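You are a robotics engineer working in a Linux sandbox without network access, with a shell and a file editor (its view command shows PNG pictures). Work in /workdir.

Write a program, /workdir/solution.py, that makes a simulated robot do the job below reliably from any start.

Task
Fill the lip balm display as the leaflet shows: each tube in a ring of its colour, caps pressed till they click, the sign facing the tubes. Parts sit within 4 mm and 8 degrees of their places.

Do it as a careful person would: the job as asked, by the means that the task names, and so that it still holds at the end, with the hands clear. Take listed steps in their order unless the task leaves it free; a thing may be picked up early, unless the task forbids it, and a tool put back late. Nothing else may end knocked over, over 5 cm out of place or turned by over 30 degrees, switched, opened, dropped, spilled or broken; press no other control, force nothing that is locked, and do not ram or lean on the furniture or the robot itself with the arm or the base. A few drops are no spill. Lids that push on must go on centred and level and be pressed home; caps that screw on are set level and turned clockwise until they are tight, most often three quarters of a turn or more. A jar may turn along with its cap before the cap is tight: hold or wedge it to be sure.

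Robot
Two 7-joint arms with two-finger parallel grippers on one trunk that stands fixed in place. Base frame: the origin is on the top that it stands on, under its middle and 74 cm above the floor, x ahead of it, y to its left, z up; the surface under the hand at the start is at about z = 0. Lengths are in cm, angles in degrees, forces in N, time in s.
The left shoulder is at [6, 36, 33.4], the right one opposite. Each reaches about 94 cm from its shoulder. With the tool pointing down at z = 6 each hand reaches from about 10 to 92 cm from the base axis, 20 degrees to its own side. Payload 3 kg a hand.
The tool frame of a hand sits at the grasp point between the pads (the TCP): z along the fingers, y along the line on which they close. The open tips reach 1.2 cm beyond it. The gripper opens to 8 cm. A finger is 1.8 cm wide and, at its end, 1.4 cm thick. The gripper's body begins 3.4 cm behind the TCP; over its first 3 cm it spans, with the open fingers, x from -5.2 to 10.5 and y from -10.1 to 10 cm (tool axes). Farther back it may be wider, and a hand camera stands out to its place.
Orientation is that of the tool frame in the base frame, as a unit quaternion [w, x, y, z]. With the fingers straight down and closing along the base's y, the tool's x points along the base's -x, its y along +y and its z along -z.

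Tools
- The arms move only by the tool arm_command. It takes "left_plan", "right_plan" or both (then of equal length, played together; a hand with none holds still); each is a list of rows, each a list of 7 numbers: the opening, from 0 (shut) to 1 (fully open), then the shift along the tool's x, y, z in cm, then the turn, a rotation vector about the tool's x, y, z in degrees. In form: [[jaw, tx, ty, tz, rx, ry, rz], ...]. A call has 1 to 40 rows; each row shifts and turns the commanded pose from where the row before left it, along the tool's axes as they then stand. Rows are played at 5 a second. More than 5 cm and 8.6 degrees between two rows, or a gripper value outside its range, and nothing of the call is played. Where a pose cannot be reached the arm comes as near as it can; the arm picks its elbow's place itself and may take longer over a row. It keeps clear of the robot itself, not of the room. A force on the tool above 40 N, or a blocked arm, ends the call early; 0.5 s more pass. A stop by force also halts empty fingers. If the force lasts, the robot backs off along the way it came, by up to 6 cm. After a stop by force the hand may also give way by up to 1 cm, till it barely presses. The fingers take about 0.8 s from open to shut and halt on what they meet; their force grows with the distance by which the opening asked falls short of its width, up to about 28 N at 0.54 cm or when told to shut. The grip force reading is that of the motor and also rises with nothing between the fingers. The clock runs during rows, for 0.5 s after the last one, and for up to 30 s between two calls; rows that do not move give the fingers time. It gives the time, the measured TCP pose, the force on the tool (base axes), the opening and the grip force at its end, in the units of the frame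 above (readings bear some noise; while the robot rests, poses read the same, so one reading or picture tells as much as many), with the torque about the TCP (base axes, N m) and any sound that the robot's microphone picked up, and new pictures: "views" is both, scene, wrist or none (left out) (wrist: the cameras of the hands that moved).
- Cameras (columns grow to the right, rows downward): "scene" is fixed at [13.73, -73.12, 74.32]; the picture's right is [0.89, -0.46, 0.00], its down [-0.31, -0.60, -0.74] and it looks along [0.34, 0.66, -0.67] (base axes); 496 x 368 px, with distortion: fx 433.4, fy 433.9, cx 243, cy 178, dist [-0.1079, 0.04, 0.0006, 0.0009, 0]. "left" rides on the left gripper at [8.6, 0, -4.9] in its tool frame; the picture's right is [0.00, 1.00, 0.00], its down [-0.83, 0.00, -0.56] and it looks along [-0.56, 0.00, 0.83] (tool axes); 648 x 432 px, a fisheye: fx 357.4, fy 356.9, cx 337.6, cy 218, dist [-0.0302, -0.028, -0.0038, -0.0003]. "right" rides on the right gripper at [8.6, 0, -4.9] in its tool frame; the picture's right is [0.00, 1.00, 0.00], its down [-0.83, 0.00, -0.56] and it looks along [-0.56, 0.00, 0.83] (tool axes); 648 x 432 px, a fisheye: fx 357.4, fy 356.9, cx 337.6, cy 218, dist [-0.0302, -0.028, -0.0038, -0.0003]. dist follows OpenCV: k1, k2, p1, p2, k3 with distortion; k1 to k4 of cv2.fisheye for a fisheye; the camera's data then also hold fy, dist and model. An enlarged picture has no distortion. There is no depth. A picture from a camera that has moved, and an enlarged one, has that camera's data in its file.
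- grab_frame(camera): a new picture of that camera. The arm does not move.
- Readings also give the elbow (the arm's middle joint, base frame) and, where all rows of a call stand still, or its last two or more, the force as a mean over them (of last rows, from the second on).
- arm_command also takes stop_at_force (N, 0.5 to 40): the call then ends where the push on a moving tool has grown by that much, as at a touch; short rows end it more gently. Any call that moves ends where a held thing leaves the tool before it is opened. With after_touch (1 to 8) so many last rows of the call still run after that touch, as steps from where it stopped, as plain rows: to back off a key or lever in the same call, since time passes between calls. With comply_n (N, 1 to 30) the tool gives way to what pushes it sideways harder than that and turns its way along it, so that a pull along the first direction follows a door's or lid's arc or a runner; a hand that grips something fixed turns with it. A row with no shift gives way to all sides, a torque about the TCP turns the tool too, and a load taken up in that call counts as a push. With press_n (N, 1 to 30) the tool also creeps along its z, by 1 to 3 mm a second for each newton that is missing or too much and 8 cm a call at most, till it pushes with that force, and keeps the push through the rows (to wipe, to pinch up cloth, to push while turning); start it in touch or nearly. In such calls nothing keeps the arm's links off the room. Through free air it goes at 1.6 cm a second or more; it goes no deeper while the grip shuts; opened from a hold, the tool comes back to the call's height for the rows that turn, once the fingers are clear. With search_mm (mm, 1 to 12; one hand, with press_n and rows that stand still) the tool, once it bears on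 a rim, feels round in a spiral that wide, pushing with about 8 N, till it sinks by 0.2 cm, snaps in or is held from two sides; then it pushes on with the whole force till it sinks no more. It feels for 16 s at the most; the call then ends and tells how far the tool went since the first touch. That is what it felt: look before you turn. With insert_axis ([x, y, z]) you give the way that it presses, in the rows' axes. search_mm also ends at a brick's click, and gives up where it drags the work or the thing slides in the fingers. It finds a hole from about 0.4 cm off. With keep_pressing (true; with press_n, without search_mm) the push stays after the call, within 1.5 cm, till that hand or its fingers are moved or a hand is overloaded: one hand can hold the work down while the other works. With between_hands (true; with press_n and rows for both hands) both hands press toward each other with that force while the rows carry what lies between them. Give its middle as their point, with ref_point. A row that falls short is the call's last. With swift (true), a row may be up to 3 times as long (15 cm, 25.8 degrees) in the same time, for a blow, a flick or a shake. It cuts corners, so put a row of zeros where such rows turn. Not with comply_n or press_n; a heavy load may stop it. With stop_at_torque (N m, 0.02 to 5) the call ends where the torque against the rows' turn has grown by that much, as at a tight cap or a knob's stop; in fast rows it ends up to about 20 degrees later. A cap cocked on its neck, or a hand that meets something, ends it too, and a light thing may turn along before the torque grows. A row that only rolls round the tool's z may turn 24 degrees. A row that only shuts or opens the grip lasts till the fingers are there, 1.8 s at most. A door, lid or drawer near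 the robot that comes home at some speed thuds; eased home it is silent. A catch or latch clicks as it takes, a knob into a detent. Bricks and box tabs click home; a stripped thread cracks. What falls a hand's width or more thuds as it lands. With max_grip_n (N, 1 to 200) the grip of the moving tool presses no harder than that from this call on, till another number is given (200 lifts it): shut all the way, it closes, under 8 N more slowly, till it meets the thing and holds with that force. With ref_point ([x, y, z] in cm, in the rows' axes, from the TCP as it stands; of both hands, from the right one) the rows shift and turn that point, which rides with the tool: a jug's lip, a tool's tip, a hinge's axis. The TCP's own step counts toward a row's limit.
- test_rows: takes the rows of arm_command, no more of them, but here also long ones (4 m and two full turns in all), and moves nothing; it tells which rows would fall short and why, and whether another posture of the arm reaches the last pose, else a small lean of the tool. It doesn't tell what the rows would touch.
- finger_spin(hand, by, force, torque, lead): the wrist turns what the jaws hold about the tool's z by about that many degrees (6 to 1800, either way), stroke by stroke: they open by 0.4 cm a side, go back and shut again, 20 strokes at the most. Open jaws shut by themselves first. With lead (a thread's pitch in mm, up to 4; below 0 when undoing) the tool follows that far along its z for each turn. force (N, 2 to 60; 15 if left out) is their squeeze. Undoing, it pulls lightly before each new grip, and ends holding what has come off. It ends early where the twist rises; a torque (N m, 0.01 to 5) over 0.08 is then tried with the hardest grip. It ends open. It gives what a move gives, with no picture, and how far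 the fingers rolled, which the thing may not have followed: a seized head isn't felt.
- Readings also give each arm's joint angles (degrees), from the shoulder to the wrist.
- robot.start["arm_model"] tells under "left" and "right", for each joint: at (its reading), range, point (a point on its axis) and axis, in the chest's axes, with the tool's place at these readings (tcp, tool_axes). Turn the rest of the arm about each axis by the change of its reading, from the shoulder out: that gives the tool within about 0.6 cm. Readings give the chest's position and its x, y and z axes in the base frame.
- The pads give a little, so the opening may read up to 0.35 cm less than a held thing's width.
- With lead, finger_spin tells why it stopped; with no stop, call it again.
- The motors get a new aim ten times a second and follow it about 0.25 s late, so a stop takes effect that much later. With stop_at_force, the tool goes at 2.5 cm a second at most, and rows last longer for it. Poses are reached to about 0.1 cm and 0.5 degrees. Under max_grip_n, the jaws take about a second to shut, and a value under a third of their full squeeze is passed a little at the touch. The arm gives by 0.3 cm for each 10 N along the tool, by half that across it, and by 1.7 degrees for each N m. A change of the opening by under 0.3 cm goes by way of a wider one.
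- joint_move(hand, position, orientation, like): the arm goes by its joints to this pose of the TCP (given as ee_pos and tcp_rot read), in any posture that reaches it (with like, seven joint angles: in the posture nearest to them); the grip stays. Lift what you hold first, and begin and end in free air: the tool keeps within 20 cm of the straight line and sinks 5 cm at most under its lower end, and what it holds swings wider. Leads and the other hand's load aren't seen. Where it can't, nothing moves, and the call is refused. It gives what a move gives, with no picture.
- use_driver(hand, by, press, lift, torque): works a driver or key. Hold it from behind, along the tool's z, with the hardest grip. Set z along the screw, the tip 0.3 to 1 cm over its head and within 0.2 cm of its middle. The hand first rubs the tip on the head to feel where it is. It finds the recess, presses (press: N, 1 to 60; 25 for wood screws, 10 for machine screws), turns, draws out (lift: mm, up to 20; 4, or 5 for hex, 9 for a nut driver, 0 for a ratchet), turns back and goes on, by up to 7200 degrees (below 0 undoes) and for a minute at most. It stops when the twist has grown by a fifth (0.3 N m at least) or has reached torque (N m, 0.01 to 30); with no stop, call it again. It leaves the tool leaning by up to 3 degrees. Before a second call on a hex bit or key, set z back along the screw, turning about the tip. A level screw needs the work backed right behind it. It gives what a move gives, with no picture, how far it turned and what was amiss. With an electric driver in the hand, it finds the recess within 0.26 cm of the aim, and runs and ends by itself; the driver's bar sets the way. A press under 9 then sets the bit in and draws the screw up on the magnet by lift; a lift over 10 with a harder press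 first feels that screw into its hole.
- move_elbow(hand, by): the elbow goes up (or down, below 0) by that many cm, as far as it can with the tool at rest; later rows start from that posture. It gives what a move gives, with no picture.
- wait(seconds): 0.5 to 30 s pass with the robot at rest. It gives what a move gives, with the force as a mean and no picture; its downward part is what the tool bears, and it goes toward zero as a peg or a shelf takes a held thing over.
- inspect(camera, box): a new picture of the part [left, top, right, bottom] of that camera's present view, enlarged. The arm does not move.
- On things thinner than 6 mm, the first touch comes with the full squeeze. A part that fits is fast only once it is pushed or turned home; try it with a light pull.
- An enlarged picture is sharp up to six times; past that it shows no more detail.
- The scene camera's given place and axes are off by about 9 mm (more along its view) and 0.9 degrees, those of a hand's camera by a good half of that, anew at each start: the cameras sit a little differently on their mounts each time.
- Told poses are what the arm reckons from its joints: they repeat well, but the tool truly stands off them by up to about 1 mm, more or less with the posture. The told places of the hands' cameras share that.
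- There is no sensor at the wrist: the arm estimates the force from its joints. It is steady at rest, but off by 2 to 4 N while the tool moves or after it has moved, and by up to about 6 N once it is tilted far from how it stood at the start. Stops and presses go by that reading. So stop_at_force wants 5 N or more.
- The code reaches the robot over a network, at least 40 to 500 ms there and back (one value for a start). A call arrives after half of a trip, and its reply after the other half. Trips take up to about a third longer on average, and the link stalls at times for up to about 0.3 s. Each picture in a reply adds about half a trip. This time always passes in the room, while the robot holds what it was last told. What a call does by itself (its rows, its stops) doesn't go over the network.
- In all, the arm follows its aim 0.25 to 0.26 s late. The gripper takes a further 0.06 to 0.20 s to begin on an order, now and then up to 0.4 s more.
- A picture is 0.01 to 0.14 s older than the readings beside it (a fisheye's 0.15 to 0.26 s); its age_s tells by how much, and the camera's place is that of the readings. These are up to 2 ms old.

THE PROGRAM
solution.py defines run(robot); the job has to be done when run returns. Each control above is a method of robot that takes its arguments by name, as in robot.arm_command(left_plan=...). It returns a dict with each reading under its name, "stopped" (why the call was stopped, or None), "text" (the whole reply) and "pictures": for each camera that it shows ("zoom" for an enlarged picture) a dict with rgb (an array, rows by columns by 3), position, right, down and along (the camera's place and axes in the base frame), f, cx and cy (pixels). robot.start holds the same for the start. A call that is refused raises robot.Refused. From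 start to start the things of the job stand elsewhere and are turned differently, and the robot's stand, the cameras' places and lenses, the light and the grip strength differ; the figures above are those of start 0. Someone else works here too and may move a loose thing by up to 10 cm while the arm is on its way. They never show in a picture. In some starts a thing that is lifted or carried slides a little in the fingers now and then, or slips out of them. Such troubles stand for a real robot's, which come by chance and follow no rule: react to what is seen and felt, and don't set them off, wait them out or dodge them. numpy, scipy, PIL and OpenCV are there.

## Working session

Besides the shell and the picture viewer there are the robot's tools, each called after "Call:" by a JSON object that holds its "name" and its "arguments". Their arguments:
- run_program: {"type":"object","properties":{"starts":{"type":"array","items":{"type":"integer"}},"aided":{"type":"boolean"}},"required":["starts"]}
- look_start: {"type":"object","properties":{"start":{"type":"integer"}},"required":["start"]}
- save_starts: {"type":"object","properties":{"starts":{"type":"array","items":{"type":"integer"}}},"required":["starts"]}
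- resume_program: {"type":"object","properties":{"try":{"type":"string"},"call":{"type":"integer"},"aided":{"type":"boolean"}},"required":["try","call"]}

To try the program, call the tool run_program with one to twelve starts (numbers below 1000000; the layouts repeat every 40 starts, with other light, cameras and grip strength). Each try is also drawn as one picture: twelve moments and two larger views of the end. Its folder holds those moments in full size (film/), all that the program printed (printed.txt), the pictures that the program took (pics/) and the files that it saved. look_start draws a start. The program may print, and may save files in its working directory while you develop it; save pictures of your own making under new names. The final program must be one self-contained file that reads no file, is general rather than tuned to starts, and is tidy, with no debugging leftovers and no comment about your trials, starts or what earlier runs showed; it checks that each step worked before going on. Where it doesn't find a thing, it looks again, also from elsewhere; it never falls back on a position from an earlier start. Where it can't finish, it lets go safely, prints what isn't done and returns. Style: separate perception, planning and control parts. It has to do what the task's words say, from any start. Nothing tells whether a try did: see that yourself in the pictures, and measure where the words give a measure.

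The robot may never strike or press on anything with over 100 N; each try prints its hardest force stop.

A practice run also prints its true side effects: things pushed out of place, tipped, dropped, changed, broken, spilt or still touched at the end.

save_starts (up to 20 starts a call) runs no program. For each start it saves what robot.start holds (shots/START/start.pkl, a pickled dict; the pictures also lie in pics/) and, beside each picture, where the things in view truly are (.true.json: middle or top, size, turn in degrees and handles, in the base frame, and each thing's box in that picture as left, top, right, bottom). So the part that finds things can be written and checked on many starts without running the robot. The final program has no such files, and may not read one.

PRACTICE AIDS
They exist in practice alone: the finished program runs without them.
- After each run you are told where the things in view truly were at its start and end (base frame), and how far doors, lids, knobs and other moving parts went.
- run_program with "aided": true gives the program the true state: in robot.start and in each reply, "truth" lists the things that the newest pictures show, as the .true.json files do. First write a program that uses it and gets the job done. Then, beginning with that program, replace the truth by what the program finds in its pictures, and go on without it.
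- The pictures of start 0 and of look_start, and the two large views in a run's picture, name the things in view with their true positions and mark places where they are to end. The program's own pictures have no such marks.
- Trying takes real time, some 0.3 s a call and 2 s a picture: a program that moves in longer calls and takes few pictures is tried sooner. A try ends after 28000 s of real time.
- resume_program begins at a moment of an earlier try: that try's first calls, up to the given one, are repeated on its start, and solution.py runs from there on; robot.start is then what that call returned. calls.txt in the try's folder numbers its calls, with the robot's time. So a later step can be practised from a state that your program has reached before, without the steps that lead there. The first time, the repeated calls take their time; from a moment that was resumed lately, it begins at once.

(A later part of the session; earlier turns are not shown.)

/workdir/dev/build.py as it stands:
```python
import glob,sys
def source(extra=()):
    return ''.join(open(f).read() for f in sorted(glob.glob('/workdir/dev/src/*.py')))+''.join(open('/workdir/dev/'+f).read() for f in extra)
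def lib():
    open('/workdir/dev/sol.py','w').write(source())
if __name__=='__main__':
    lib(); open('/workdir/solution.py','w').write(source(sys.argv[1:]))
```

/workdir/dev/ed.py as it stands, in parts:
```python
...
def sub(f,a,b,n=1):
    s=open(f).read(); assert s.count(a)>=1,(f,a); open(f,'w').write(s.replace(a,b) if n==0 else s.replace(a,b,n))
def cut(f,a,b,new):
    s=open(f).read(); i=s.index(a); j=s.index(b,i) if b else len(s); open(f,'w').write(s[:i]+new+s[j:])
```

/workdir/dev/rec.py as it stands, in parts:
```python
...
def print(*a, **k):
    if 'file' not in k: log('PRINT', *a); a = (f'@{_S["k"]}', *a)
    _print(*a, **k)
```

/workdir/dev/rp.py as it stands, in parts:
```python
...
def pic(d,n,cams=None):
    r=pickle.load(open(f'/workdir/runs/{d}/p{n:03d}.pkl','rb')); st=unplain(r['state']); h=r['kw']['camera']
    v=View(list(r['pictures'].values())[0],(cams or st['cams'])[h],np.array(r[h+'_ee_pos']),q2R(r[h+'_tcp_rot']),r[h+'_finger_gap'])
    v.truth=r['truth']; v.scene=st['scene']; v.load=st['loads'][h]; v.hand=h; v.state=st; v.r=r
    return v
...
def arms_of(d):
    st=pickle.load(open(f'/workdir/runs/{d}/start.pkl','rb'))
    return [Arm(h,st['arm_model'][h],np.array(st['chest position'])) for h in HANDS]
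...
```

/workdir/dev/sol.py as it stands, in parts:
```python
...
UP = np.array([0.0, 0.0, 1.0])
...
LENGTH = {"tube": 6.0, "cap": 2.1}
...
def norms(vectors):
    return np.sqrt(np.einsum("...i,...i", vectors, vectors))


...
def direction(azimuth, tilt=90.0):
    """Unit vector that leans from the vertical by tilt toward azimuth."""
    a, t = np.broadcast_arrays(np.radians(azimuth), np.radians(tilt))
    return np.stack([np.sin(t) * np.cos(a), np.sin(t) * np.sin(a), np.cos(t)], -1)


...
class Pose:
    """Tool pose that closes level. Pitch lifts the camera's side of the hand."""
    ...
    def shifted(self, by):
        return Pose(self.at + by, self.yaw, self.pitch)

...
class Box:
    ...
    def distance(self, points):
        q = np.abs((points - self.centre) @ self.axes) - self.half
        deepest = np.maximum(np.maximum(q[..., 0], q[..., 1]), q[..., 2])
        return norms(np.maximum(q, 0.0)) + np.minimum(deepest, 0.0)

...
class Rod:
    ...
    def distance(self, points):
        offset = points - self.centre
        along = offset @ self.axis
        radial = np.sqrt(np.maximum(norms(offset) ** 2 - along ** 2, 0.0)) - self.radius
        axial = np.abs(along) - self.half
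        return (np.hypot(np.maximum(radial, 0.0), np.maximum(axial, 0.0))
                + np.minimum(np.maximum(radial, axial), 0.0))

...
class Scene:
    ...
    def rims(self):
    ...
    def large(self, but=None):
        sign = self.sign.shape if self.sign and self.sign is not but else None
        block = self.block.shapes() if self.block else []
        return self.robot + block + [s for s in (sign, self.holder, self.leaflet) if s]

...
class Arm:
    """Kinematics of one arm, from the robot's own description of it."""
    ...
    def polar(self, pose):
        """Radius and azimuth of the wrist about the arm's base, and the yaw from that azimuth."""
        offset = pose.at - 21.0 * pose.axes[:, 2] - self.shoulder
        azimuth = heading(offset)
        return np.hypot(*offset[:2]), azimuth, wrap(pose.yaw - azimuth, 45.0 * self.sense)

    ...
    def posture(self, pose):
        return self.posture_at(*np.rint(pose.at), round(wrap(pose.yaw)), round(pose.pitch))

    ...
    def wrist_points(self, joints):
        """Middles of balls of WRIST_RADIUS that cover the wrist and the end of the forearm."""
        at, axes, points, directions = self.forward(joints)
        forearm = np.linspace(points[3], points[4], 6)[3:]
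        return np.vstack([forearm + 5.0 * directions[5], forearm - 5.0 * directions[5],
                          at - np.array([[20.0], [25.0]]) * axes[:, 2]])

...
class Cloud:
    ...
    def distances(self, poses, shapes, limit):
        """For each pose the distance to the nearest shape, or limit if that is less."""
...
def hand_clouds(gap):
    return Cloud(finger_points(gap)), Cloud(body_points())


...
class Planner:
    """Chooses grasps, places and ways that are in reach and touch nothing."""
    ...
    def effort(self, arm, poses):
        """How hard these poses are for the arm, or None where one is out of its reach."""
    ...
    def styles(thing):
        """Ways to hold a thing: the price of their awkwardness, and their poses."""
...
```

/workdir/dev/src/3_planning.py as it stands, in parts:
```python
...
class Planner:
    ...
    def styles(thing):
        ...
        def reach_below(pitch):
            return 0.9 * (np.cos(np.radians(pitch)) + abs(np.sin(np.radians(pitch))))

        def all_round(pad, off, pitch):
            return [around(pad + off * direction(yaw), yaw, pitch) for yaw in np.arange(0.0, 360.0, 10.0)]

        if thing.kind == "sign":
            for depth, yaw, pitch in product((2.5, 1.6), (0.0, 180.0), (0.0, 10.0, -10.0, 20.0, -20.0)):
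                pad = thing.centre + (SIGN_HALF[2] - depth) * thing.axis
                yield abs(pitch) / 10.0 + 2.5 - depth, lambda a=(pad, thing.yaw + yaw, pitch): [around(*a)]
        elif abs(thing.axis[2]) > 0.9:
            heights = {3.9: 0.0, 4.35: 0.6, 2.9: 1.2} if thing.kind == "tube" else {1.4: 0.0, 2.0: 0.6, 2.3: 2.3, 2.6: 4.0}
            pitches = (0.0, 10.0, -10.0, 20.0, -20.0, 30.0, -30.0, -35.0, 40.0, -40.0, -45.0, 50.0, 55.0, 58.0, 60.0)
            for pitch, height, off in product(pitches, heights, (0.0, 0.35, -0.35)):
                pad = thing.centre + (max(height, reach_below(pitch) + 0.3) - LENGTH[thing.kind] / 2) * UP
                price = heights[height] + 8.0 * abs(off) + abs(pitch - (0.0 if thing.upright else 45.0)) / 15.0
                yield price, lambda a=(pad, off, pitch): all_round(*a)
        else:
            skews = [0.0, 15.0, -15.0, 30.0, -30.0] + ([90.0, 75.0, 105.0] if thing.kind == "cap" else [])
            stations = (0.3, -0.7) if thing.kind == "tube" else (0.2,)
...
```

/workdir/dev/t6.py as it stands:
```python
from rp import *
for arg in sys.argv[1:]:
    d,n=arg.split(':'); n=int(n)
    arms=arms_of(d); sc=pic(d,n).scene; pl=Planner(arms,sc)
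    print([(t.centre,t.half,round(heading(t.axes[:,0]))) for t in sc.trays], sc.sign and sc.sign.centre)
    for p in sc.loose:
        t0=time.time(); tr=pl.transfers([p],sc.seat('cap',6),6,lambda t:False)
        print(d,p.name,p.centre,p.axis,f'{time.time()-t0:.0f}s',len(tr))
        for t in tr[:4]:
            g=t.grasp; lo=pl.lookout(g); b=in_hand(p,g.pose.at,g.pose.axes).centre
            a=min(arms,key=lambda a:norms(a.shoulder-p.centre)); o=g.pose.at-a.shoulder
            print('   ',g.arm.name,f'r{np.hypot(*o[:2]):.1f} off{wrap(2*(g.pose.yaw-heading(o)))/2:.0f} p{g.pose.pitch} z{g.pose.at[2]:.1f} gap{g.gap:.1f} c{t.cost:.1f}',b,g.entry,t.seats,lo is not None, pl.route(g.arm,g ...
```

View /workdir/dev/v.png

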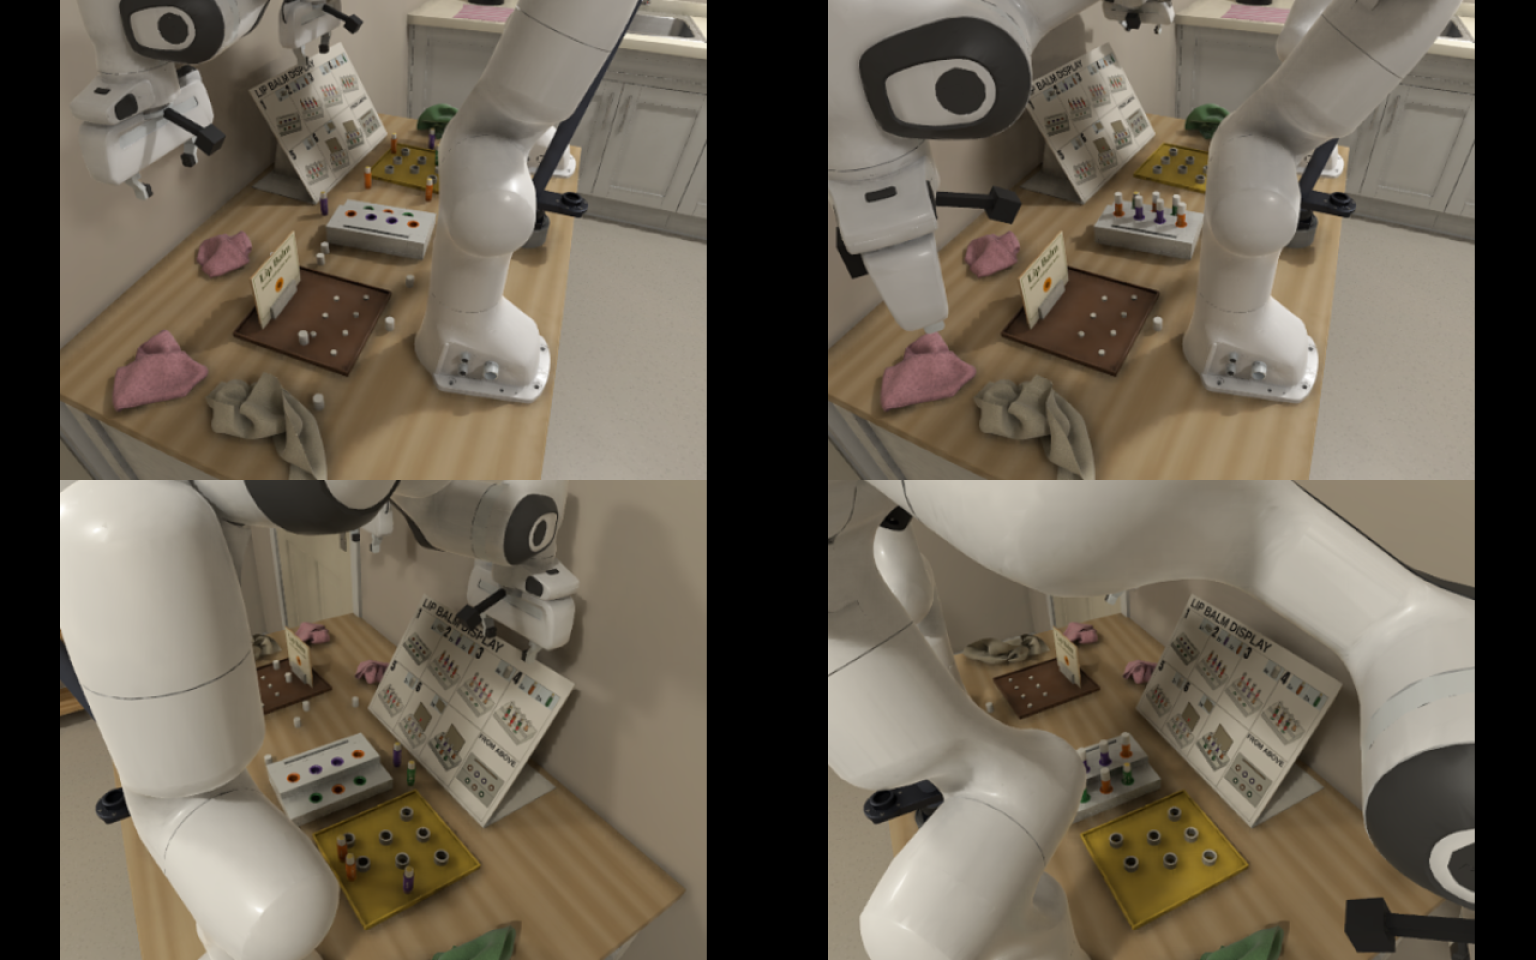

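```bash
cd /workdir/dev; cat > tmp1.py <<'EOF'
from ed import *
cut(L,'''            heights = {3.9: 0.0, 4.35''','''        else:
            skews =''','''            heights = (3.9, 4.35, 2.9) if thing.kind == "tube" else (1.4, 1.7, 2.0, 2.3, 2.6)
            pitches = (0.0, 10.0, 20.0, 30.0, 40.0, 50.0, 55.0, 58.0, 60.0, -10.0, -20.0, -30.0, -35.0, -40.0, -45.0)
            for pitch, (rank, height), back in product(pitches, enumerate(heights), (0.0, 0.35, -0.35, 0.7)):
                height = max(height, reach_below(pitch) + 0.3)
                touch = LENGTH[thing.kind] - height + pad_depth(pitch, back)
                if touch > 0.38 and not (back < 0.0 and abs(pitch) > 25.0 or back > 0.5 and abs(pitch) < 25.0):
                    price = 0.6 * rank if thing.kind == "tube" else np.interp(touch, [0.4, 1.0, 1.6], [4.0, 0.6, 0.0])
                    price += 8.0 * min(abs(back), 0.45) + abs(pitch - (0.0 if thing.upright else 45.0)) / 15.0
                    pad = thing.centre + (height - LENGTH[thing.kind] / 2) * UP
                    yield price, lambda a=(pad, np.copysign(1.0, pitch) * back, pitch): all_round(*a)
''')
sub(L,'''        def all_round(pad, off, pitch):''','''        def pad_depth(pitch, ahead):
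            """How far a pad reaches down at a point so far ahead of its middle."""
            sine, cosine = abs(np.sin(np.radians(pitch))) + 1e-6, np.cos(np.radians(pitch))
            return min((0.9 - ahead * sine) / cosine, (0.9 + ahead * cosine) / sine)

        def all_round(pad, off, pitch):''')
EOF
cat ed.py; python tmp1.py; grep -n "skews =" -B3 -A3 src/3_planning.py; export OMP_NUM_THREADS=1; python t6.py 018_start177:150 018_start170:150 018_start173:150
```

```text
G,P,L,C=['/workdir/dev/src/'+f for f in ('1_geometry.py','2_perception.py','3_planning.py','4_control.py')]
def sub(f,a,b,n=1):
    s=open(f).read(); assert s.count(a)>=1,(f,a); open(f,'w').write(s.replace(a,b) if n==0 else s.replace(a,b,n))
def cut(f,a,b,new):
    s=open(f).read(); i=s.index(a); j=s.index(b,i) if b else len(s); open(f,'w').write(s[:i]+new+s[j:])
357-                    pad = thing.centre + (height - LENGTH[thing.kind] / 2) * UP
358-                    yield price, lambda a=(pad, np.copysign(1.0, pitch) * back, pitch): all_round(*a)
359-        else:
360:            skews = [0.0, 15.0, -15.0, 30.0, -30.0] + ([90.0, 75.0, 105.0] if thing.kind == "cap" else [])
361-            stations = (0.3, -0.7) if thing.kind == "tube" else (0.2,)
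362-            pitches = (0.0, 15.0, -15.0, 25.0, -25.0, -33.0, -37.0, 35.0, 45.0, 50.0)
363-            floor = lowest(thing.shape)
[(array([ 29.21, -37.66,   0.  ]), array([10.11, 11.1 ,  0.5 ]), 74), (array([31.5, 23.5,  0. ]), array([11. , 10. ,  0.5]), 0)] [38.46 23.54  6.67]
018_start177 white cap [16.89 32.57  1.05] [0. 0. 1.] 16s 0
[(array([ 30.71, -19.35,   0.  ]), array([10.16, 11.18,  0.5 ]), 87), (array([31.5 , 38.38,  0.  ]), array([10.12, 11.  ,  0.5 ]), 90)] [38.48 38.56  6.45]
018_start170 white cap [17.82 36.18  1.05] [0. 0. 1.] 6s 2
    left r12.4 off-29 p58.0 z2.8 gap3.2 c12.6 [-1.13  0.    1.42] [ 3.03 -1.75  1.54] False False True True
    right r12.4 off-29 p58.0 z2.8 gap3.2 c13.1 [-1.13  0.    1.42] [ 3.03 -1.75  1.54] False False True True
[(array([ 31.62, -24.37,   0.  ]), array([10.12, 11.12,  0.5 ]), 90), (array([31.6 , 34.73,  0.  ]), array([11.04, 10.09,  0.5 ]), 4)] [38.53 35.35  6.59]
018_start173 white cap [15.85 31.25  1.05] [0. 0. 1.] 4s 2
    left r11.5 off5 p58.0 z2.8 gap3.2 c12.6 [-1.13 -0.    1.42] [ 1.88 -0.68  1.54] False False True True
    right r11.5 off5 p58.0 z2.8 gap3.2 c12.9 [-1.13 -0.    1.42] [ 1.88 -0.68  1.54] False False True True
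```

```bash
cd /workdir/dev; export OMP_NUM_THREADS=1; cat > t7.py <<'EOF'
from rp import *
d=sys.argv[1]; arms=arms_of(d); sc=pic(d,150).scene; pl=Planner(arms,sc); p=sc.loose[0]
floors=[Box(-UP*50,np.eye(3),np.array([500,500,50.]))]+sc.trays
f,b=hand_clouds(2.2)
names={'guard':pl.guards,'large':sc.large(),'rims':sc.rims(),'floor':floors,'self':[p.shape]}
res=[]
for price,ps in Planner.styles(p):
    ps=ps()
    if abs(ps[0].pitch)<25: continue
    D={k:np.minimum(b.distances(ps,s,2.),f.distances(ps,s,2.) if k!='self' else 9) for k,s in names.items()}
    D['rims']=D['rims']+.25
    m=np.min(list(D.values()),0)
    for k in np.argsort(-m)[:2]: res.append((m[k],price,ps[k],{n:round(D[n][k],2) for n in D}))
res.sort(key=lambda r:-r[0])
for m,price,q,D in res[:14]: print(f'{m:.2f} pr{price:.1f} y{q.yaw} p{q.pitch}',q.at-p.centre*[1,1,0],{k:float(v) for k,v in D.items()},[pl.effort(a,[q]) is not None for a in arms],[pl.effort(a,[q.shifted(8*UP)]) is not None for a in arms])
EOF
python t7.py 018_start177; python t7.py 018_start170 | head -8;  python t7.py 018_start173 | head -8
```

```text
0.50 pr9.9 y160.0 p-35.0 [ 0.82 -0.3   2.55] {'guard': 0.5, 'large': 2.0, 'rims': 1.98, 'floor': 0.55, 'self': 2.0} [False, True] [False, False]
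0.42 pr9.9 y170.0 p-35.0 [ 0.86 -0.15  2.55] {'guard': 0.42, 'large': 2.0, 'rims': 1.17, 'floor': 0.55, 'self': 2.0} [False, True] [False, False]
0.35 pr9.5 y340.0 p55.0 [ 0.56 -0.2   2.77] {'guard': 0.35, 'large': 1.45, 'rims': 1.4, 'floor': 0.65, 'self': 2.0} [False, False] [True, True]
0.35 pr7.8 y340.0 p55.0 [ 0.56 -0.2   2.47] {'guard': 0.35, 'large': 1.45, 'rims': 1.31, 'floor': 0.35, 'self': 2.0} [False, False] [True, True]
0.29 pr7.0 y340.0 p58.0 [ 0.24 -0.09  2.76] {'guard': 0.5, 'large': 1.37, 'rims': 1.17, 'floor': 0.29, 'self': 2.0} [False, False] [True, True]
0.29 pr7.0 y330.0 p58.0 [ 0.22 -0.13  2.76] {'guard': 0.3, 'large': 1.9, 'rims': 0.92, 'floor': 0.29, 'self': 2.0} [False, False] [True, True]
0.29 pr9.3 y340.0 p58.0 [ 0.57 -0.21  2.76] {'guard': 0.64, 'large': 1.04, 'rims': 1.28, 'floor': 0.29, 'self': 2.0} [False, False] [True, True]
0.29 pr9.3 y330.0 p58.0 [ 0.52 -0.3   2.76] {'guard': 0.52, 'large': 2.0, 'rims': 1.21, 'floor': 0.29, 'self': 2.0} [False, False] [True, True]
0.26 pr9.5 y350.0 p55.0 [ 0.59 -0.1   2.77] {'guard': 0.26, 'large': 0.93, 'rims': 0.3, 'floor': 0.65, 'self': 2.0} [False, False] [True, True]
0.25 pr8.2 y150.0 p-35.0 [ 0.76 -0.44  2.25] {'guard': 0.26, 'large': 2.0, 'rims': 1.47, 'floor': 0.25, 'self': 2.0} [False, True] [False, False]
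0.25 pr8.2 y160.0 p-35.0 [ 0.82 -0.3   2.25] {'guard': 0.5, 'large': 2.0, 'rims': 1.8, 'floor': 0.25, 'self': 2.0} [False, True] [False, False]
0.15 pr6.0 y160.0 p-35.0 [ 0.49 -0.18  2.25] {'guard': 0.15, 'large': 2.0, 'rims': 2.06, 'floor': 0.25, 'self': 2.0} [False, True] [False, False]
0.15 pr7.7 y160.0 p-35.0 [ 0.49 -0.18  2.55] {'guard': 0.15, 'large': 2.0, 'rims': 2.25, 'floor': 0.55, 'self': 2.0} [False, True] [False, False]
0.14 pr7.8 y330.0 p55.0 [ 0.52 -0.3   2.47] {'guard': 0.14, 'large': 2.0, 'rims': 1.27, 'floor': 0.35, 'self': 2.0} [False, False] [True, True]
0.55 pr7.7 y180.0 p-35.0 [0.52 0.   2.55] {'guard': 0.59, 'large': 2.0, 'rims': 1.93, 'floor': 0.55, 'self': 2.0} [False, False] [False, False]
0.55 pr9.9 y180.0 p-35.0 [0.87 0.   2.55] {'guard': 0.94, 'large': 2.0, 'rims': 1.66, 'floor': 0.55, 'self': 2.0} [False, True] [False, False]
0.55 pr9.9 y190.0 p-35.0 [0.86 0.15 2.55] {'guard': 0.79, 'large': 2.0, 'rims': 1.32, 'floor': 0.55, 'self': 2.0} [False, True] [False, False]
0.44 pr7.7 y190.0 p-35.0 [0.51 0.09 2.55] {'guard': 0.44, 'large': 2.0, 'rims': 1.6, 'floor': 0.55, 'self': 2.0} [False, False] [False, False]
0.40 pr9.5 y20.0 p55.0 [0.56 0.2  2.77] {'guard': 0.4, 'large': 0.54, 'rims': 1.44, 'floor': 0.65, 'self': 2.0} [False, False] [True, False]
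0.37 pr9.5 y340.0 p55.0 [ 0.56 -0.2   2.77] {'guard': 0.37, 'large': 0.52, 'rims': 1.44, 'floor': 0.65, 'self': 2.0} [False, False] [True, True]
0.35 pr7.8 y20.0 p55.0 [0.56 0.2  2.47] {'guard': 0.4, 'large': 0.54, 'rims': 1.19, 'floor': 0.35, 'self': 2.0} [False, False] [True, False]
0.35 pr7.8 y340.0 p55.0 [ 0.56 -0.2   2.47] {'guard': 0.37, 'large': 0.52, 'rims': 1.19, 'floor': 0.35, 'self': 2.0} [False, False] [True, True]
0.29 pr9.3 y340.0 p58.0 [ 0.57 -0.21  2.76] {'guard': 0.35, 'large': 1.98, 'rims': 0.51, 'floor': 0.29, 'self': 2.0} [True, True] [True, True]
0.15 pr9.3 y330.0 p58.0 [ 0.52 -0.3   2.76] {'guard': 0.37, 'large': 2.0, 'rims': 0.15, 'floor': 0.29, 'self': 2.0} [True, True] [True, True]
0.06 pr7.0 y330.0 p58.0 [ 0.22 -0.13  2.76] {'guard': 0.06, 'large': 1.66, 'rims': 0.14, 'floor': 0.29, 'self': 2.0} [True, True] [True, True]
0.05 pr9.7 y340.0 p55.0 [ 0.89 -0.32  2.17] {'guard': 0.17, 'large': 2.0, 'rims': 0.76, 'floor': 0.05, 'self': 2.0} [False, False] [True, True]
0.05 pr9.7 y330.0 p55.0 [ 0.82 -0.47  2.17] {'guard': 0.2, 'large': 2.0, 'rims': 0.16, 'floor': 0.05, 'self': 2.0} [True, True] [True, True]
0.05 pr7.2 y340.0 p60.0 [ 0.24 -0.09  2.75] {'guard': 0.24, 'large': 1.64, 'rims': 0.23, 'floor': 0.05, 'self': 2.0} [False, False] [True, True]
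0.05 pr7.2 y330.0 p60.0 [ 0.22 -0.13  2.75] {'guard': 0.24, 'large': 1.67, 'rims': 0.09, 'floor': 0.05, 'self': 2.0} [True, True] [True, True]
0.05 pr9.1 y340.0 p60.0 [ 0.57 -0.21  2.75] {'guard': 0.34, 'large': 1.99, 'rims': 0.36, 'floor': 0.05, 'self': 2.0} [False, False] [True, True]
```

```bash
cd /workdir/dev; export OMP_NUM_THREADS=1; cat > t8.py <<'EOF'
from rp import *
d='018_start177'; arms=arms_of(d); sc=pic(d,150).scene; pl=Planner(arms,sc); p=sc.loose[0]
print(arms[0].limits.T)
Arm.guess=lambda s,p:0.
for yaw in (150,160,170):
  for up,back in ((0,0),(2,2),(4,3),(8,0),(8,4)):
    q=Pose(p.centre*[1,1,0]+[.82,-.3,2.3],yaw,-35.); q=q.shifted(up*UP-back*direction(yaw))
    for a in arms:
        j=a.posture(q); s=''
        if j is not None:
            w=a.wrist_points(j); s=f'{np.round(j)} apart {min(norms(w-o.shoulder).min() for o in arms if o is not a):.1f} '+str([round(float(s.distance(w).min()),1) for s in sc.large() if s.distance(w).min()<8])
        print(yaw,up,back,a.name,np.round(a.polar(q)),s)
EOF
python t8.py; cat x2.py
```

```text
[[-164.  -99. -164.    6. -164.  -33. -209.]
 [ 164.   99.  164.  174.  164.  179.  119.]]
150 0 0 left [  24.  -24. -186.] 
150 0 0 right [66. 70. 80.] [  71.   50.    4.   93.   52.   40. -118.] apart 19.9 [7.9]
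150 2 2 left [  26.  -24. -186.] 
150 2 2 right [66. 69. 81.] [  70.   47.    4.   96.   52.   41. -118.] apart 20.3 []
150 4 3 left [  27.  -24. -186.] 
150 4 3 right [66. 68. 82.] [  70.   45.    4.   96.   50.   43. -117.] apart 20.5 []
150 8 0 left [  24.  -24. -186.] 
150 8 0 right [66. 70. 80.] [  72.   41.    3.   97.   49.   44. -113.] apart 18.1 []
150 8 4 left [  28.  -25. -185.] 
150 8 4 right [65. 67. 83.] [  69.   39.    3.  100.   49.   45. -116.] apart 21.4 []
160 0 0 left [  24.  -19. -181.] 
160 0 0 right [68. 70. 90.] [  71.   52.    3.   89.   46.   47. -122.] apart 20.1 []
160 2 2 left [  26.  -19. -181.] 
160 2 2 right [68. 69. 91.] [  70.   51.    3.   88.   45.   50. -121.] apart 20.9 []
160 4 3 left [  27.  -19. -181.] 
160 4 3 right [68. 68. 92.] [  69.   47.    3.   91.   44.   51. -121.] apart 21.6 []
160 8 0 left [  24.  -19. -181.] 
160 8 0 right [68. 70. 90.] [  71.   43.    2.   93.   44.   52. -117.] apart 18.4 []
160 8 4 left [  28.  -19. -181.] 
160 8 4 right [68. 67. 93.] [  69.   43.    2.   93.   43.   53. -119.] apart 21.2 []
170 0 0 left [  24.  -14. -176.] 
170 0 0 right [ 70.  70. 100.] [  71.   55.    3.   83.   41.   55. -126.] apart 20.1 []
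170 2 2 left [  26.  -14. -176.] 
170 2 2 right [ 71.  69. 101.] [  69.   53.    2.   83.   40.   58. -125.] apart 21.0 []
170 4 3 left [  27.  -13. -177.] 
170 4 3 right [ 71.  68. 102.] [  69.   51.    2.   83.   39.   59. -124.] apart 21.4 []
170 8 0 left [  24.  -14. -176.] 
170 8 0 right [ 70.  70. 100.] [  71.   45.    2.   87.   40.   59. -122.] apart 18.4 []
170 8 4 left [  28.  -13. -177.] 
170 8 4 right [ 71.  67. 103.] [  68.   48.    2.   83.   38.   63. -123.] apart 21.8 []
def run(robot):
    import re
    job=Job(robot); L,R=job.hands; mv=job.mover
    base=L.arm.shoulder*[1,1,0]
    def probe(hand,az,yaw,pitch,z):
        far=Pose(base+26*direction(az)+z*UP,yaw,pitch)
        way=hand.arm.sweep(hand.pose,far.at_height(24.)); way=way[(len(way)-1)%4::4]+[far]
        radii=np.arange(21.,8.9,-0.75)
        rows=hand.rows(way+[Pose(base+r*direction(az)+z*UP,yaw,pitch) for r in radii],60.,100.)
        t=robot.test_rows(**{hand.name+'_plan':rows})['text']
        if 'every row' in t: return '<9'
        m=re.search(r'\(row (\d+): ([^;]*); short by ([\d.]+)',t)
        k=int(m.group(1))-1-(len(rows)-len(radii)); why=m.group(2)
        return f'{"way" if k<0 else round(radii[k]+float(m.group(3)),1)}'+('' if 'body' in why else 'O' if 'other arm' in why else 'J')
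    out=open('probe.txt','w')
    for hand,other,park in ((L,R,0),(R,L,50),(R,L,110)):
        mv.park(other)
        if park==110: mv.fly(L,Pose(L.arm.shoulder+40*direction(110),110.).at_height(32.))
        mv.draw_in(hand)
        for pitch,off in ((55,0),(55,-40),(55,40),(-33,20)):
            for hand.opening in (3.,8.):
                print(hand.name[0],park,'p',pitch,'off',off,'open',hand.opening,*[probe(hand,-25,-25+off+(180 if pitch<=0 else 0),pitch,z) for z in (2.3,4.5,6.5,8.5,11,14,18)],file=out,flush=True)
```

```bash
cd /workdir/dev; grep -n "^def \|^class \|^[A-Z_]* =" src/2_perception.py; sed -n '/^def find_parts/,/^def find_clutter/p' src/2_perception.py
```

```text
7:COLOURS = ("orange", "purple", "green")
8:PART_DOUBT = (0.3, 0.3, 0.05, 10.0, 0.5)
9:TUBE_DOUBT = (0.2, 0.2, 0.05, 0.1, 0.1)
10:LOAD_DOUBT = (0.3, 0.1, 0.3, 5.0)
11:SIGN_DOUBT = (0.3, 0.05, 0.01, 0.05)
12:SEAT_DOUBT = (0.1, 0.1, 0.1, 0.1, 0.1)
16:class Camera:
22:class View:
122:def paleness(red, blue):
126:def warmth(red, blue):
130:SHADES = {
145:def table_tint(views):
155:def mosaic(views, masks, name, z):
169:class Fit:
174:def nearest_edges(view, image, points, tangents, reach):
192:def fit_outline(views, outline, start, doubt, blockers, reaches=(0.25, 0.15, 0.08, 0.06), layer="tone"):
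231:def circle(centre, first, second, radius, count):
236:def ring_outline(values, view):
243:SIDES = {"tube": ((0.1, 4.5, RADIUS["tube"]), (4.8, 5.8, NECK_RADIUS)), "cap": ((0.1, 1.8, RADIUS["cap"]),)}
244:RIMS = {"tube": ((0.0, RADIUS["tube"], -1), (BODY_LENGTH, NECK_RADIUS, 0), (LENGTH["tube"], BALM_RADIUS, 1)),
248:def part_outline(part, eye):
269:def measure_part(views, part, blockers, doubt, rough=False):
280:def shifted_load(load, values):
286:def held_outline(load, view):
291:def neck_contrast(view, tube):
300:def measure_load(view, load):
318:def height_in_seat(views, seat, blockers):
326:def closed_end(view, cap):
343:def find_block(views, scene):
365:def measure_block(views, block, blockers, rough=False, fine=False):
373:def ring_colours(views, block):
381:def calibrate(camera, close_views, far_views, block):
403:def sign_outline(sign, eye, across=5):
420:def edge_field(views, masks, z):
433:def find_sign(views, scene):
466:def measure_sign(views, sign, blockers):
476:def lean_in_slot(views, seat, blockers):
489:def largest_patch(mask):
494:def find_trays(views, scene):
506:def find_leaflet(views, scene):
538:def find_clutter(views, scene):
558:def silhouette_score(views, masks, kind, colour, centres, axes):
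594:def settle(views, masks, part):
610:def find_parts(views, scene, near=None, within=np.inf):
def find_parts(views, scene, near=None, within=np.inf):
    """All loose tubes and caps, standing or lying, that the views show."""
    known = scene.large() + scene.fitted()
    masks = [view.open_to(known) for view in views]
    plane = Grid.plane(0.0)
    area = np.min([shape.distance(plane + UP) for shape in known], axis=0) > 0.3
    if near is not None:
        area &= np.linalg.norm(plane[..., :2] - near[:2], axis=-1) < within
    trials = []
    for colour in ("white", *COLOURS):
        kind = "cap" if colour == "white" else "tube"
        for height, turns in ((LENGTH[kind] / 2, [None]), (RADIUS[kind], np.arange(0.0, 360.0, 15.0))):
            fits = mosaic(views, masks, colour, height + 0.3)[0].astype(np.float32)
            core, ground = (cv2.GaussianBlur(fits, (0, 0), sigma / Grid.STEP) for sigma in (0.3, 1.4))
            seeds = area & (core > 0.4) & (core - ground > 0.17)
            if len(turns) > 1:
                seeds[1::2], seeds[:, 1::2] = False, False
            centres = plane[seeds] + (scene.floor(plane[seeds]) + height)[:, None] * UP
            for turn in turns[:12 if kind == "cap" else None] if seeds.any() else ():
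                axis = UP if turn is None else direction(turn)
                scores = silhouette_score(views, masks, kind, colour, centres, np.tile(axis, (len(centres), 1)))
                trials += [Part(kind, colour, c, axis, s) for c, s in zip(centres, scores) if s > 0.17]
    parts = []
    while trials:
        first = max(trials, key=lambda p: p.score)
        group = [p for p in trials if p.colour == first.colour and first.shape.distance(p.centre) < 0.6]
        trials = [p for p in trials if p not in group]
        rivals = [max(kin, key=lambda p: p.score)
                  for kin in ([p for p in group if p.upright == up] for up in (True, False)) if kin]
        part = max((settle(views, masks, p) for p in rivals), key=lambda p: p.score + 0.04 * p.upright)
        if part.score > 0.2 and all(other.shape.distance(part.shape.skin(0.5)).min() > -0.3 for other in parts):
            parts.append(part)
    return parts
```

```bash
cd /workdir/dev; sed -n '1,345p' src/2_perception.py; sed -n '/^def silhouette_score/,/^def find_parts/p' src/2_perception.py
```

```text
# =============================================================================
# Perception
# =============================================================================

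COLOURS = ("orange", "purple", "green")
PART_DOUBT = (0.3, 0.3, 0.05, 10.0, 0.5)
TUBE_DOUBT = (0.2, 0.2, 0.05, 0.1, 0.1)
LOAD_DOUBT = (0.3, 0.1, 0.3, 5.0)
SIGN_DOUBT = (0.3, 0.05, 0.01, 0.05)
SEAT_DOUBT = (0.1, 0.1, 0.1, 0.1, 0.1)


@dataclass
class Camera:
    """What has been learnt about one hand's camera."""
    mount: np.ndarray = field(default_factory=lambda: np.zeros(6))
    table_tint: np.ndarray = None


class View:
    """One picture of a hand camera, and where the hand was."""

    def __init__(self, picture, camera, tool_at, tool_axes, gap):
        self.picture, self.camera = picture, camera
        self.tool_at, self.tool_axes = tool_at, tool_axes
        self.fingers = finger_shapes(tool_at, tool_axes, gap)
        self.focal = np.array([picture["f"], picture.get("fy", picture["f"])])
        self.middle = np.array([picture["cx"], picture["cy"]])
        self.fisheye = picture.get("model") == "fisheye"
        self.size = picture["rgb"].shape[:2]
        left, _, right = np.linalg.svd(np.array([picture[k] for k in ("right", "down", "along")]).T)
        self.told_axes = left @ right
        self.classes = {}
        self.remount()

    def remount(self):
        mount, tool = self.camera.mount, self.tool_axes
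        self.eye = self.picture["position"] + tool @ mount[:3]
        self.axes = tool @ turned(mount[3:]) @ tool.T @ self.told_axes

    def project(self, points):
        q = (points - self.eye) @ self.axes
        if self.fisheye:
            radius = np.hypot(q[..., 0], q[..., 1]) + 1e-9
            angle = np.minimum(np.arctan2(radius, q[..., 2]), 1.3)
            scale = angle * np.polyval([*self.picture["dist"][::-1], 1.0], angle ** 2) / radius
        else:
            scale = 1.0 / np.maximum(q[..., 2], 0.1)
        return q[..., :2] * scale[..., None] * self.focal + self.middle

    @staticmethod
    def read(image, pixels):
        flat = pixels.reshape(-1, 2).astype(np.float32)
        padded = np.pad(flat, ((0, -len(flat) % 1024), (0, 0))).reshape(-1, 1024, 2)
        values = cv2.remap(image, padded, None, cv2.INTER_LINEAR).reshape(-1, *image.shape[2:])
        return values[:len(flat)].reshape(pixels.shape[:-1] + image.shape[2:])

    def sample(self, image, points):
        return self.read(image, self.project(points))

    @cached_property
    def tint(self):
        """Red over green and blue over green, as logarithms: free of shading."""
        log = np.log(cv2.GaussianBlur(self.picture["rgb"].astype(np.float32), (0, 0), 0.8) + 4.0)
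        return log[..., ::2] - log[..., 1:2]

    @cached_property
    def tone(self):
        """Tint and brightness together, for finding edges."""
        log = np.log(cv2.GaussianBlur(self.picture["rgb"].astype(np.float32), (0, 0), 0.8) + 12.0)
        return np.dstack([2.5 * (log[..., ::2] - log[..., 1:2]), log.mean(-1)])

    @cached_property
    def pallor(self):
        """The weakest channel: high on the white block, low on rings and in holes."""
        least = cv2.GaussianBlur(self.picture["rgb"].astype(np.float32), (0, 0), 0.8).min(-1)
        return np.dstack([least / (np.percentile(least, 90) + 1.0)] * 2)

    def shade(self, name):
        """How well each pixel fits a class of colour, from 0 to 1."""
        if name not in self.classes:
            red, blue = np.moveaxis(self.tint - self.camera.table_tint, -1, 0)
            self.classes[name] = (255.0 * SHADES[name](red, blue) + 0.5).astype(np.uint8)
        return self.classes[name] * np.float32(1.0 / 255.0)

    @cached_property
    def inside(self):
        rows, columns = np.indices(self.size)
        offset = (np.dstack([columns, rows]) - self.middle) / self.focal
        inside = np.linalg.norm(offset, axis=-1) < (0.88 if self.fisheye else np.inf)
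        inside[:2] = inside[-2:] = inside[:, :2] = inside[:, -2:] = False
        return inside

    def open_to(self, shapes, margin=0.3):
        """1 where the picture shows neither the hand nor any of these shapes."""
        mask = self.inside.astype(np.uint8)
        palm = Box(self.tool_at - 6.0 * self.tool_axes[:, 2], self.tool_axes, np.array([2.2, 10.2, 2.7]))
        for shape in [*shapes, *self.fingers, palm]:
            points = shape.skin(max(1.0, shape.span / 8))
            points = points[unit(points - self.eye) @ self.axes[:, 2] > 0.4]
            if len(points) > 2:
                pixels = np.clip(self.project(points), -3000, 3000).astype(np.int32)
                border = 2 * margin * self.focal[0] / max(np.linalg.norm(shape.centre - self.eye), 15.0)
                hull = cv2.convexHull(pixels)
                cv2.fillConvexPoly(mask, hull, 0)
                cv2.polylines(mask, [hull], True, 0, max(1, int(border)))
        return mask.astype(np.float32)

    def sees(self, points, shapes):
        """Which of the points lie in the picture with no shape before them."""
        seen = self.sample(self.inside.astype(np.float32), points) > 0.99
        steps = np.arange(0.3, 12.0, 0.3)[:, None, None]
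        rays = points + steps * unit(self.eye - points)
        for shape in [*shapes, *self.fingers]:
            if shape.distance(points[:1])[0] < 40.0:
                seen &= shape.distance(rays).min(0) > 0.03
        return seen


def paleness(red, blue):
    return (0.85 * blue - 0.53 * red) / 0.305


def warmth(red, blue):
    return red + 0.55 * blue


SHADES = {
    "white": lambda r, b: ramp(paleness(r, b), 0.3, 0.7) * ramp(np.abs(warmth(r, b) + 0.02), 0.14, 0.07),
    "orange": lambda r, b: ramp(r, 0.14, 0.28) * ramp(b, -0.12, -0.26),
    "purple": lambda r, b: ramp(b, 0.34, 0.5),
    "green": lambda r, b: ramp(r, -0.24, -0.44),
    "ring": lambda r, b: np.max([SHADES[colour](r, b) for colour in COLOURS], axis=0),
    "yellow": lambda r, b: ramp(b, -0.2, -0.32) * ramp(np.abs(r - 0.02), 0.2, 0.12),
    "brown": lambda r, b: (ramp(warmth(r, b), 0.04, 0.08) * ramp(warmth(r, b), 0.26, 0.2)
                           * ramp(np.abs(b), 0.28, 0.22)),
    "cream": lambda r, b: ramp(warmth(r, b), -0.015, -0.045) * ramp(b, -0.15, -0.05) * ramp(r, -0.3, -0.2),
    "wood": lambda r, b: (ramp(np.abs(warmth(r, b)), 0.1, 0.06) * ramp(paleness(r, b), 0.5, 0.3)
                          * ramp(b, -0.32, -0.24)),
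}


def table_tint(views):
    """The tint of the bare table: the commonest one in the work area."""
    points = lattice(np.arange(14.0, 48.0, 0.5), np.arange(-45.0, 45.0, 0.5), [0.0])
    tints = np.vstack([v.sample(v.tint, points)[v.sample(v.open_to([]), points) > 0.99] for v in views])
    middle = np.median(tints, axis=0)
    for _ in range(5):
        middle = tints[np.linalg.norm(tints - middle, axis=1) < 0.1].mean(0)
    return middle


def mosaic(views, masks, name, z):
    """Mean fit of a colour over the views at each cell of a level, and their number."""
    plane = Grid.plane(z)
    total, count = np.zeros(Grid.SHAPE), np.zeros(Grid.SHAPE)
    for view, mask in zip(views, masks):
        values = view.sample(np.dstack([view.shade(name) * mask, mask]), plane)
        total += values[..., 0]
        count += values[..., 1]
    return total / np.maximum(count, 0.5), count


# --- Fitting outlines to edges ------------------------------------------------

@dataclass
class Fit:
    values: np.ndarray
    support: float


def nearest_edges(view, image, points, tangents, reach):
    """For outline points: the edge pixel, the normal, px per cm and the contrast."""
    pixels = view.project(points)
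    along = unit(view.project(points + 0.01 * tangents) - pixels)
    normal = along[:, ::-1] * [1.0, -1.0]
    scale = view.focal[0] / np.linalg.norm(points - view.eye, axis=1)
    step = np.maximum(reach * scale, 2.5) / 10.0
    across = np.arange(-12, 13)[:, None, None, None] * (normal * step[:, None])
    beside = np.linspace(-0.06, 0.06, 5)[:, None, None] * (along * scale[:, None])
    profile = view.read(image, pixels + across + beside).mean(1)
    slope = np.linalg.norm(profile[4:] - profile[:-4], axis=-1)
    best = np.argmax(slope[1:-1] * np.exp(-0.5 * (np.arange(-9, 10)[:, None] / 9.0) ** 2), axis=0) + 1
    before, peak, after = (slope[best + k, np.arange(len(points))] for k in (-1, 0, 1))
    shift = np.clip(0.5 * (before - after) / np.minimum(before - 2 * peak + after, -1e-6), -1.0, 1.0)
    contrast = (peak - np.percentile(slope, 20, axis=0)) / np.minimum(4 * step / 3.0, 1.0)
    return pixels + normal * ((best - 10 + shift) * step)[:, None], normal, scale, contrast


def fit_outline(views, outline, start, doubt, blockers, reaches=(0.25, 0.15, 0.08, 0.06), layer="tone"):
    """Move an outline onto the edges that the views show.

    outline(values, view) gives points, tangents and which of them face the view;
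    doubt tells how far each value may be from start.
    """
    start = np.asarray(start, float)
    values, support = start.copy(), 0.0
    for reach in reaches:
        found = []
        for view in views:
            points, tangents, facing = outline(values, view)
            use = facing & view.sees(points, blockers)
            if use.any():
                edges = nearest_edges(view, getattr(view, layer), points[use], tangents[use], reach)
                found.append((view, use, *edges))
        if not found:
            return Fit(values, 0.0)
        trust = np.concatenate([ramp(f[5], 0.02, 0.2) for f in found])
        tolerance = np.concatenate([np.maximum(0.25 * reach, 0.5 / f[4]) for f in found])

        def misses(v):
            return np.concatenate([((view.project(outline(v, view)[0][use]) - edge) * normal).sum(1) / scale
                                   for view, use, edge, normal, scale, _ in found])

        base = misses(values)
        slopes = np.stack([(misses(values + 1e-3 * e) - base) / 1e-3 for e in np.eye(len(values))], 1)
        change = np.zeros(len(values))
        for _ in range(8):
            weight = trust / (1.0 + ((base + slopes @ change) / tolerance) ** 2) / (3 * tolerance) ** 2
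            prior = np.diag(1.0 / np.square(doubt))
            change = np.linalg.solve(slopes.T * weight @ slopes + prior,
                                     prior @ (start - values) - slopes.T * weight @ base)
        values = values + change
        agree = (np.abs(base + slopes @ change) < 2 * tolerance) & (trust > 0.2)
        support = agree.sum() / max(len(agree), 20)
    return Fit(values, support)


def circle(centre, first, second, radius, count):
    c, s, _ = direction(np.arange(count) * 360.0 / count).T[:, :, None]
    return centre + radius * (c * first + s * second), c * second - s * first


def ring_outline(values, view):
    block = Block(values[:3], values[3])
    rims = [circle(centre, *np.eye(3)[:2], RING_RADIUS, 24) for centre in block.place(RINGS)]
    points, tangents = (np.vstack(arrays) for arrays in zip(*rims))
    return points, tangents, np.ones(len(points), bool)


SIDES = {"tube": ((0.1, 4.5, RADIUS["tube"]), (4.8, 5.8, NECK_RADIUS)), "cap": ((0.1, 1.8, RADIUS["cap"]),)}
RIMS = {"tube": ((0.0, RADIUS["tube"], -1), (BODY_LENGTH, NECK_RADIUS, 0), (LENGTH["tube"], BALM_RADIUS, 1)),
        "cap": ((0.0, RADIUS["cap"], -1), (LENGTH["cap"], CROWN_RADIUS, 1))}


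def part_outline(part, eye):
    offset = eye - part.foot
    height = offset @ part.axis
    toward = unit(offset - height * part.axis + 1e-6)
    distance = max(offset @ toward, 1.0)
    side = np.cross(part.axis, toward)
    pieces = []
    for (low, high, radius), sense in product(SIDES[part.kind], (-1, 1)):
        graze = radius / distance
        line = (part.foot + spread(low, high, 0.2)[:, None] * part.axis
                + radius * (graze * toward + sense * np.sqrt(1 - graze ** 2) * side))
        pieces.append((line, np.tile(part.axis, (len(line), 1)), np.full(len(line), distance > 2.0)))
    for level, radius, end in RIMS[part.kind]:
        centre = part.foot + level * part.axis
        points, tangents = circle(centre, toward, side, radius, 32)
        face_on = end * (height - level) > 0.5
        near = ((points - centre) @ toward > 0.25 * radius) & (distance > 2.0)
        pieces.append((points, tangents, (near & (radius != BALM_RADIUS)) | face_on))
    return tuple(np.concatenate(arrays) for arrays in zip(*pieces))


def measure_part(views, part, blockers, doubt, rough=False):
    """Refine a loose or seated part; doubt is for x, y, z, its turn and its lean."""
    def at(values):
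        axes = turned(values[3] * UP) @ turned(values[4] * unit(np.cross(UP, part.axis) + [1e-6, 0, 0]))
        return replace(part, centre=values[:3], axis=axes @ part.axis)

    fit = fit_outline(views, lambda values, view: part_outline(at(values), view.eye),
                      [*part.centre, 0.0, 0.0], doubt, blockers, (0.4, 0.3) * rough + (0.25, 0.15, 0.08, 0.06))
    return at(fit.values), fit.support


def shifted_load(load, values):
    """A held thing after a shift in the tool's frame and a turn about the closing line."""
    turn = about_y(values[3])
    return load.moved(turn, values[:3] + PAD_MIDDLE * (UP - turn @ UP))


def held_outline(load, view):
    thing = load.moved(view.tool_axes, view.tool_at)
    return sign_outline(thing, view.eye, 24) if thing.kind == "sign" else part_outline(thing, view.eye)


def neck_contrast(view, tube):
    """How clearly the coloured body ends and the white neck begins just where this pose has it."""
    side = unit(np.cross(tube.axis, view.eye - tube.centre))
    around = direction(np.arange(-40.0, 41.0, 10.0))[:, :2] @ [np.cross(side, tube.axis), side]
    body, neck = (np.percentile(view.sample(view.pallor, tube.foot + level * tube.axis + radius * around)[:, 0], 30)
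                  for level, radius in ((BODY_LENGTH - 0.3, RADIUS["tube"]), (BODY_LENGTH + 0.3, NECK_RADIUS)))
    return ramp((neck + 0.02) / (body + 0.02), 1.1, 1.7)


def measure_load(view, load):
    """How a thing lies between the pads. A tube or cap may have slid down or swung."""
    down = -view.tool_axes[2] * [1.0, 0.0, 1.0]
    centred = np.array([0.0, -load.centre[1], 0.0, 0.0])
    starts = [(0.0, 0.0)] if load.kind == "sign" else product((0.0, 0.5, 1.0, 1.5, 2.0, -0.5), (0.0, 8.0, -8.0))
    best = (-1.0, load, 0.0)
    for slide, swing in starts:
        fit = fit_outline([view], lambda values, _: held_outline(shifted_load(load, values), view),
                          centred + [*slide * down, swing], SIGN_DOUBT if load.kind == "sign" else LOAD_DOUBT, [])
        found = shifted_load(load, fit.values)
        merit = fit.support - 0.1 * norms(fit.values[:3]) - 0.006 * abs(fit.values[3])
        if load.kind == "tube":
            merit += 0.5 * neck_contrast(view, found.moved(view.tool_axes, view.tool_at))
        if merit > best[0]:
            best = (merit, found, fit.support)
    return best[1:]


def height_in_seat(views, seat, blockers):
    """How far over this seat a tube or a cap stands, or None where it is not there."""
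    found, support = max((measure_part(views, replace(seat, centre=seat.centre + rise * UP), blockers, SEAT_DOUBT)
                          for rise in (0.0, CLICK_TRAVEL)), key=lambda result: result[1])
    offset = found.centre - seat.centre
    return offset[2] if support > (0.55 if len(views) == 1 else 0.42) and norms(offset[:2]) < 0.45 else None


def closed_end(view, cap):
    """A vote, from -1 to 1, that the cap's closed end lies along its axis and not against it.

    A closed end is evenly lit; the wall inside an open end runs from light to dark.
    """
    end = np.sign((view.eye - cap.centre) @ cap.axis)
    middle = cap.centre + end * cap.axis * LENGTH["cap"] / 2
    across = np.linalg.svd(cap.axis[None])[2][1:]
    disc = np.vstack([circle(middle, *across, radius, 24)[0] for radius in np.linspace(0.125, 0.5, 4)])
    scale = view.focal[0] / norms(view.eye - middle)
    light = np.log(cv2.GaussianBlur(view.picture["rgb"].astype(np.float32).mean(-1), (0, 0), 0.035 * scale) + 8.0)
    slope = np.percentile(view.sample(np.hypot(*np.gradient(light)), disc), 40) * scale
    return end * (1.0 - 2.0 * ramp(slope, 0.2, 0.6))


# --- The block ------------------------------------------------------------------

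def find_block(views, scene):
    """The block by its pattern of coloured rings on white, or None."""
    masks = [view.open_to(scene.robot) for view in views]
def silhouette_score(views, masks, kind, colour, centres, axes):
    """How well parts at these places stand out from their ground on all sides, from 0 to 1."""
    tube, margin = kind == "tube", 0.22
    half = (BODY_LENGTH if tube else LENGTH[kind]) / 2
    bodies = centres + axes * (half - LENGTH[kind] / 2)
    stations = np.linspace(-0.4 if tube else -0.75, 0.75, 4)
    pattern = np.array([(0.0, side, t, 0.0) for side in (-1, 1) for t in stations]
                       + [(-end * np.cos(a), np.sin(a), end, 1.0) for end in (-1, 1)
                          for a in np.radians([-60.0, -20.0, 20.0, 60.0])])
    total, count = np.zeros(len(centres)), np.zeros(len(centres))
    for view, mask in zip(views, masks):
        sight = unit(view.eye - bodies)
        facing = (sight * axes).sum(1, keepdims=True)
        toward = unit(sight - facing * axes + 1e-6)
        frame = np.stack([toward * np.sign(facing), np.cross(axes, toward), axes], 1)
        layers = np.dstack([view.shade(colour), mask])
        inner, outer = (view.sample(layers, bodies[:, None] + (pattern[:, :3] * np.stack(
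            [np.full(16, RADIUS[kind] + m)] * 2 + [half + m * pattern[:, 3]], 1)) @ frame)
                        for m in (-margin, margin))
        shown = (inner[..., 1] * outer[..., 1]).reshape(-1, 4, 4)
        weight = shown.mean(2)
        contrast = (shown * (inner[..., 0] - outer[..., 0]).reshape(-1, 4, 4)).mean(2) / (weight + 1e-6)
        needed = np.ones(4)
        if tube:
            spots = (centres + 0.6 * toward)[:, None] + axes[:, None] * np.array([0.3, 0.9, 2.0, 2.4])[:, None]
            pallor = view.sample(view.pallor, spots)[..., 0] + 0.03
            contrast[:, 3] = ramp(pallor[:, 2:].mean(1) / pallor[:, :2].mean(1), 1.15, 1.7)
            weight, needed[2] = weight * ramp(np.abs(facing), 0.99, 0.9), 0.0
        mean = (weight * contrast).sum(1) / (weight.sum(1) + 1e-6)
        worst = (mean[:, None] + needed * weight * (contrast - mean[:, None])).min(1)
        trust = weight.mean(1) ** 2 * np.minimum(45.0 / norms(view.eye - bodies), 2.0) ** 2
        total += trust * (mean + worst) / 2
        count += trust
    return total / (count + 0.15)


def settle(views, masks, part):
    """The pose near this one whose silhouette fits best. Only a lying part may be propped up."""
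    lying = not part.upright
    propped = lying and len(views) > 2
    stencil = lattice(*([-1.0, 0.0, 1.0] if free else [0.0] for free in (True, True, propped, lying, propped)))
    turn = 20.0 / LENGTH[part.kind]
    values = np.array([*part.centre, heading(part.axis), angle_between(part.axis, UP)])
    for size in (1.0, 1.0, 1.0, 0.5, 0.5, 0.25):
        trials = values + size * stencil * [0.15, 0.15, 0.15, turn, turn]
        axes, rise = direction(*trials[:, 3:].T), trials[:, 2] - part.centre[2]
        scores = silhouette_score(views, masks, part.kind, part.colour, trials[:, :3], axes)
        scores -= 0.2 * np.abs(rise) + lying * 2.0 * np.maximum(np.abs(axes[:, 2]) * LENGTH[part.kind] / 2 - rise, 0.0)
        values = trials[np.argmax(scores - 1e-3 * np.abs(stencil).sum(1))]
    return replace(part, centre=values[:3], axis=direction(*values[3:]), score=float(scores.max()))


def find_parts(views, scene, near=None, within=np.inf):
```

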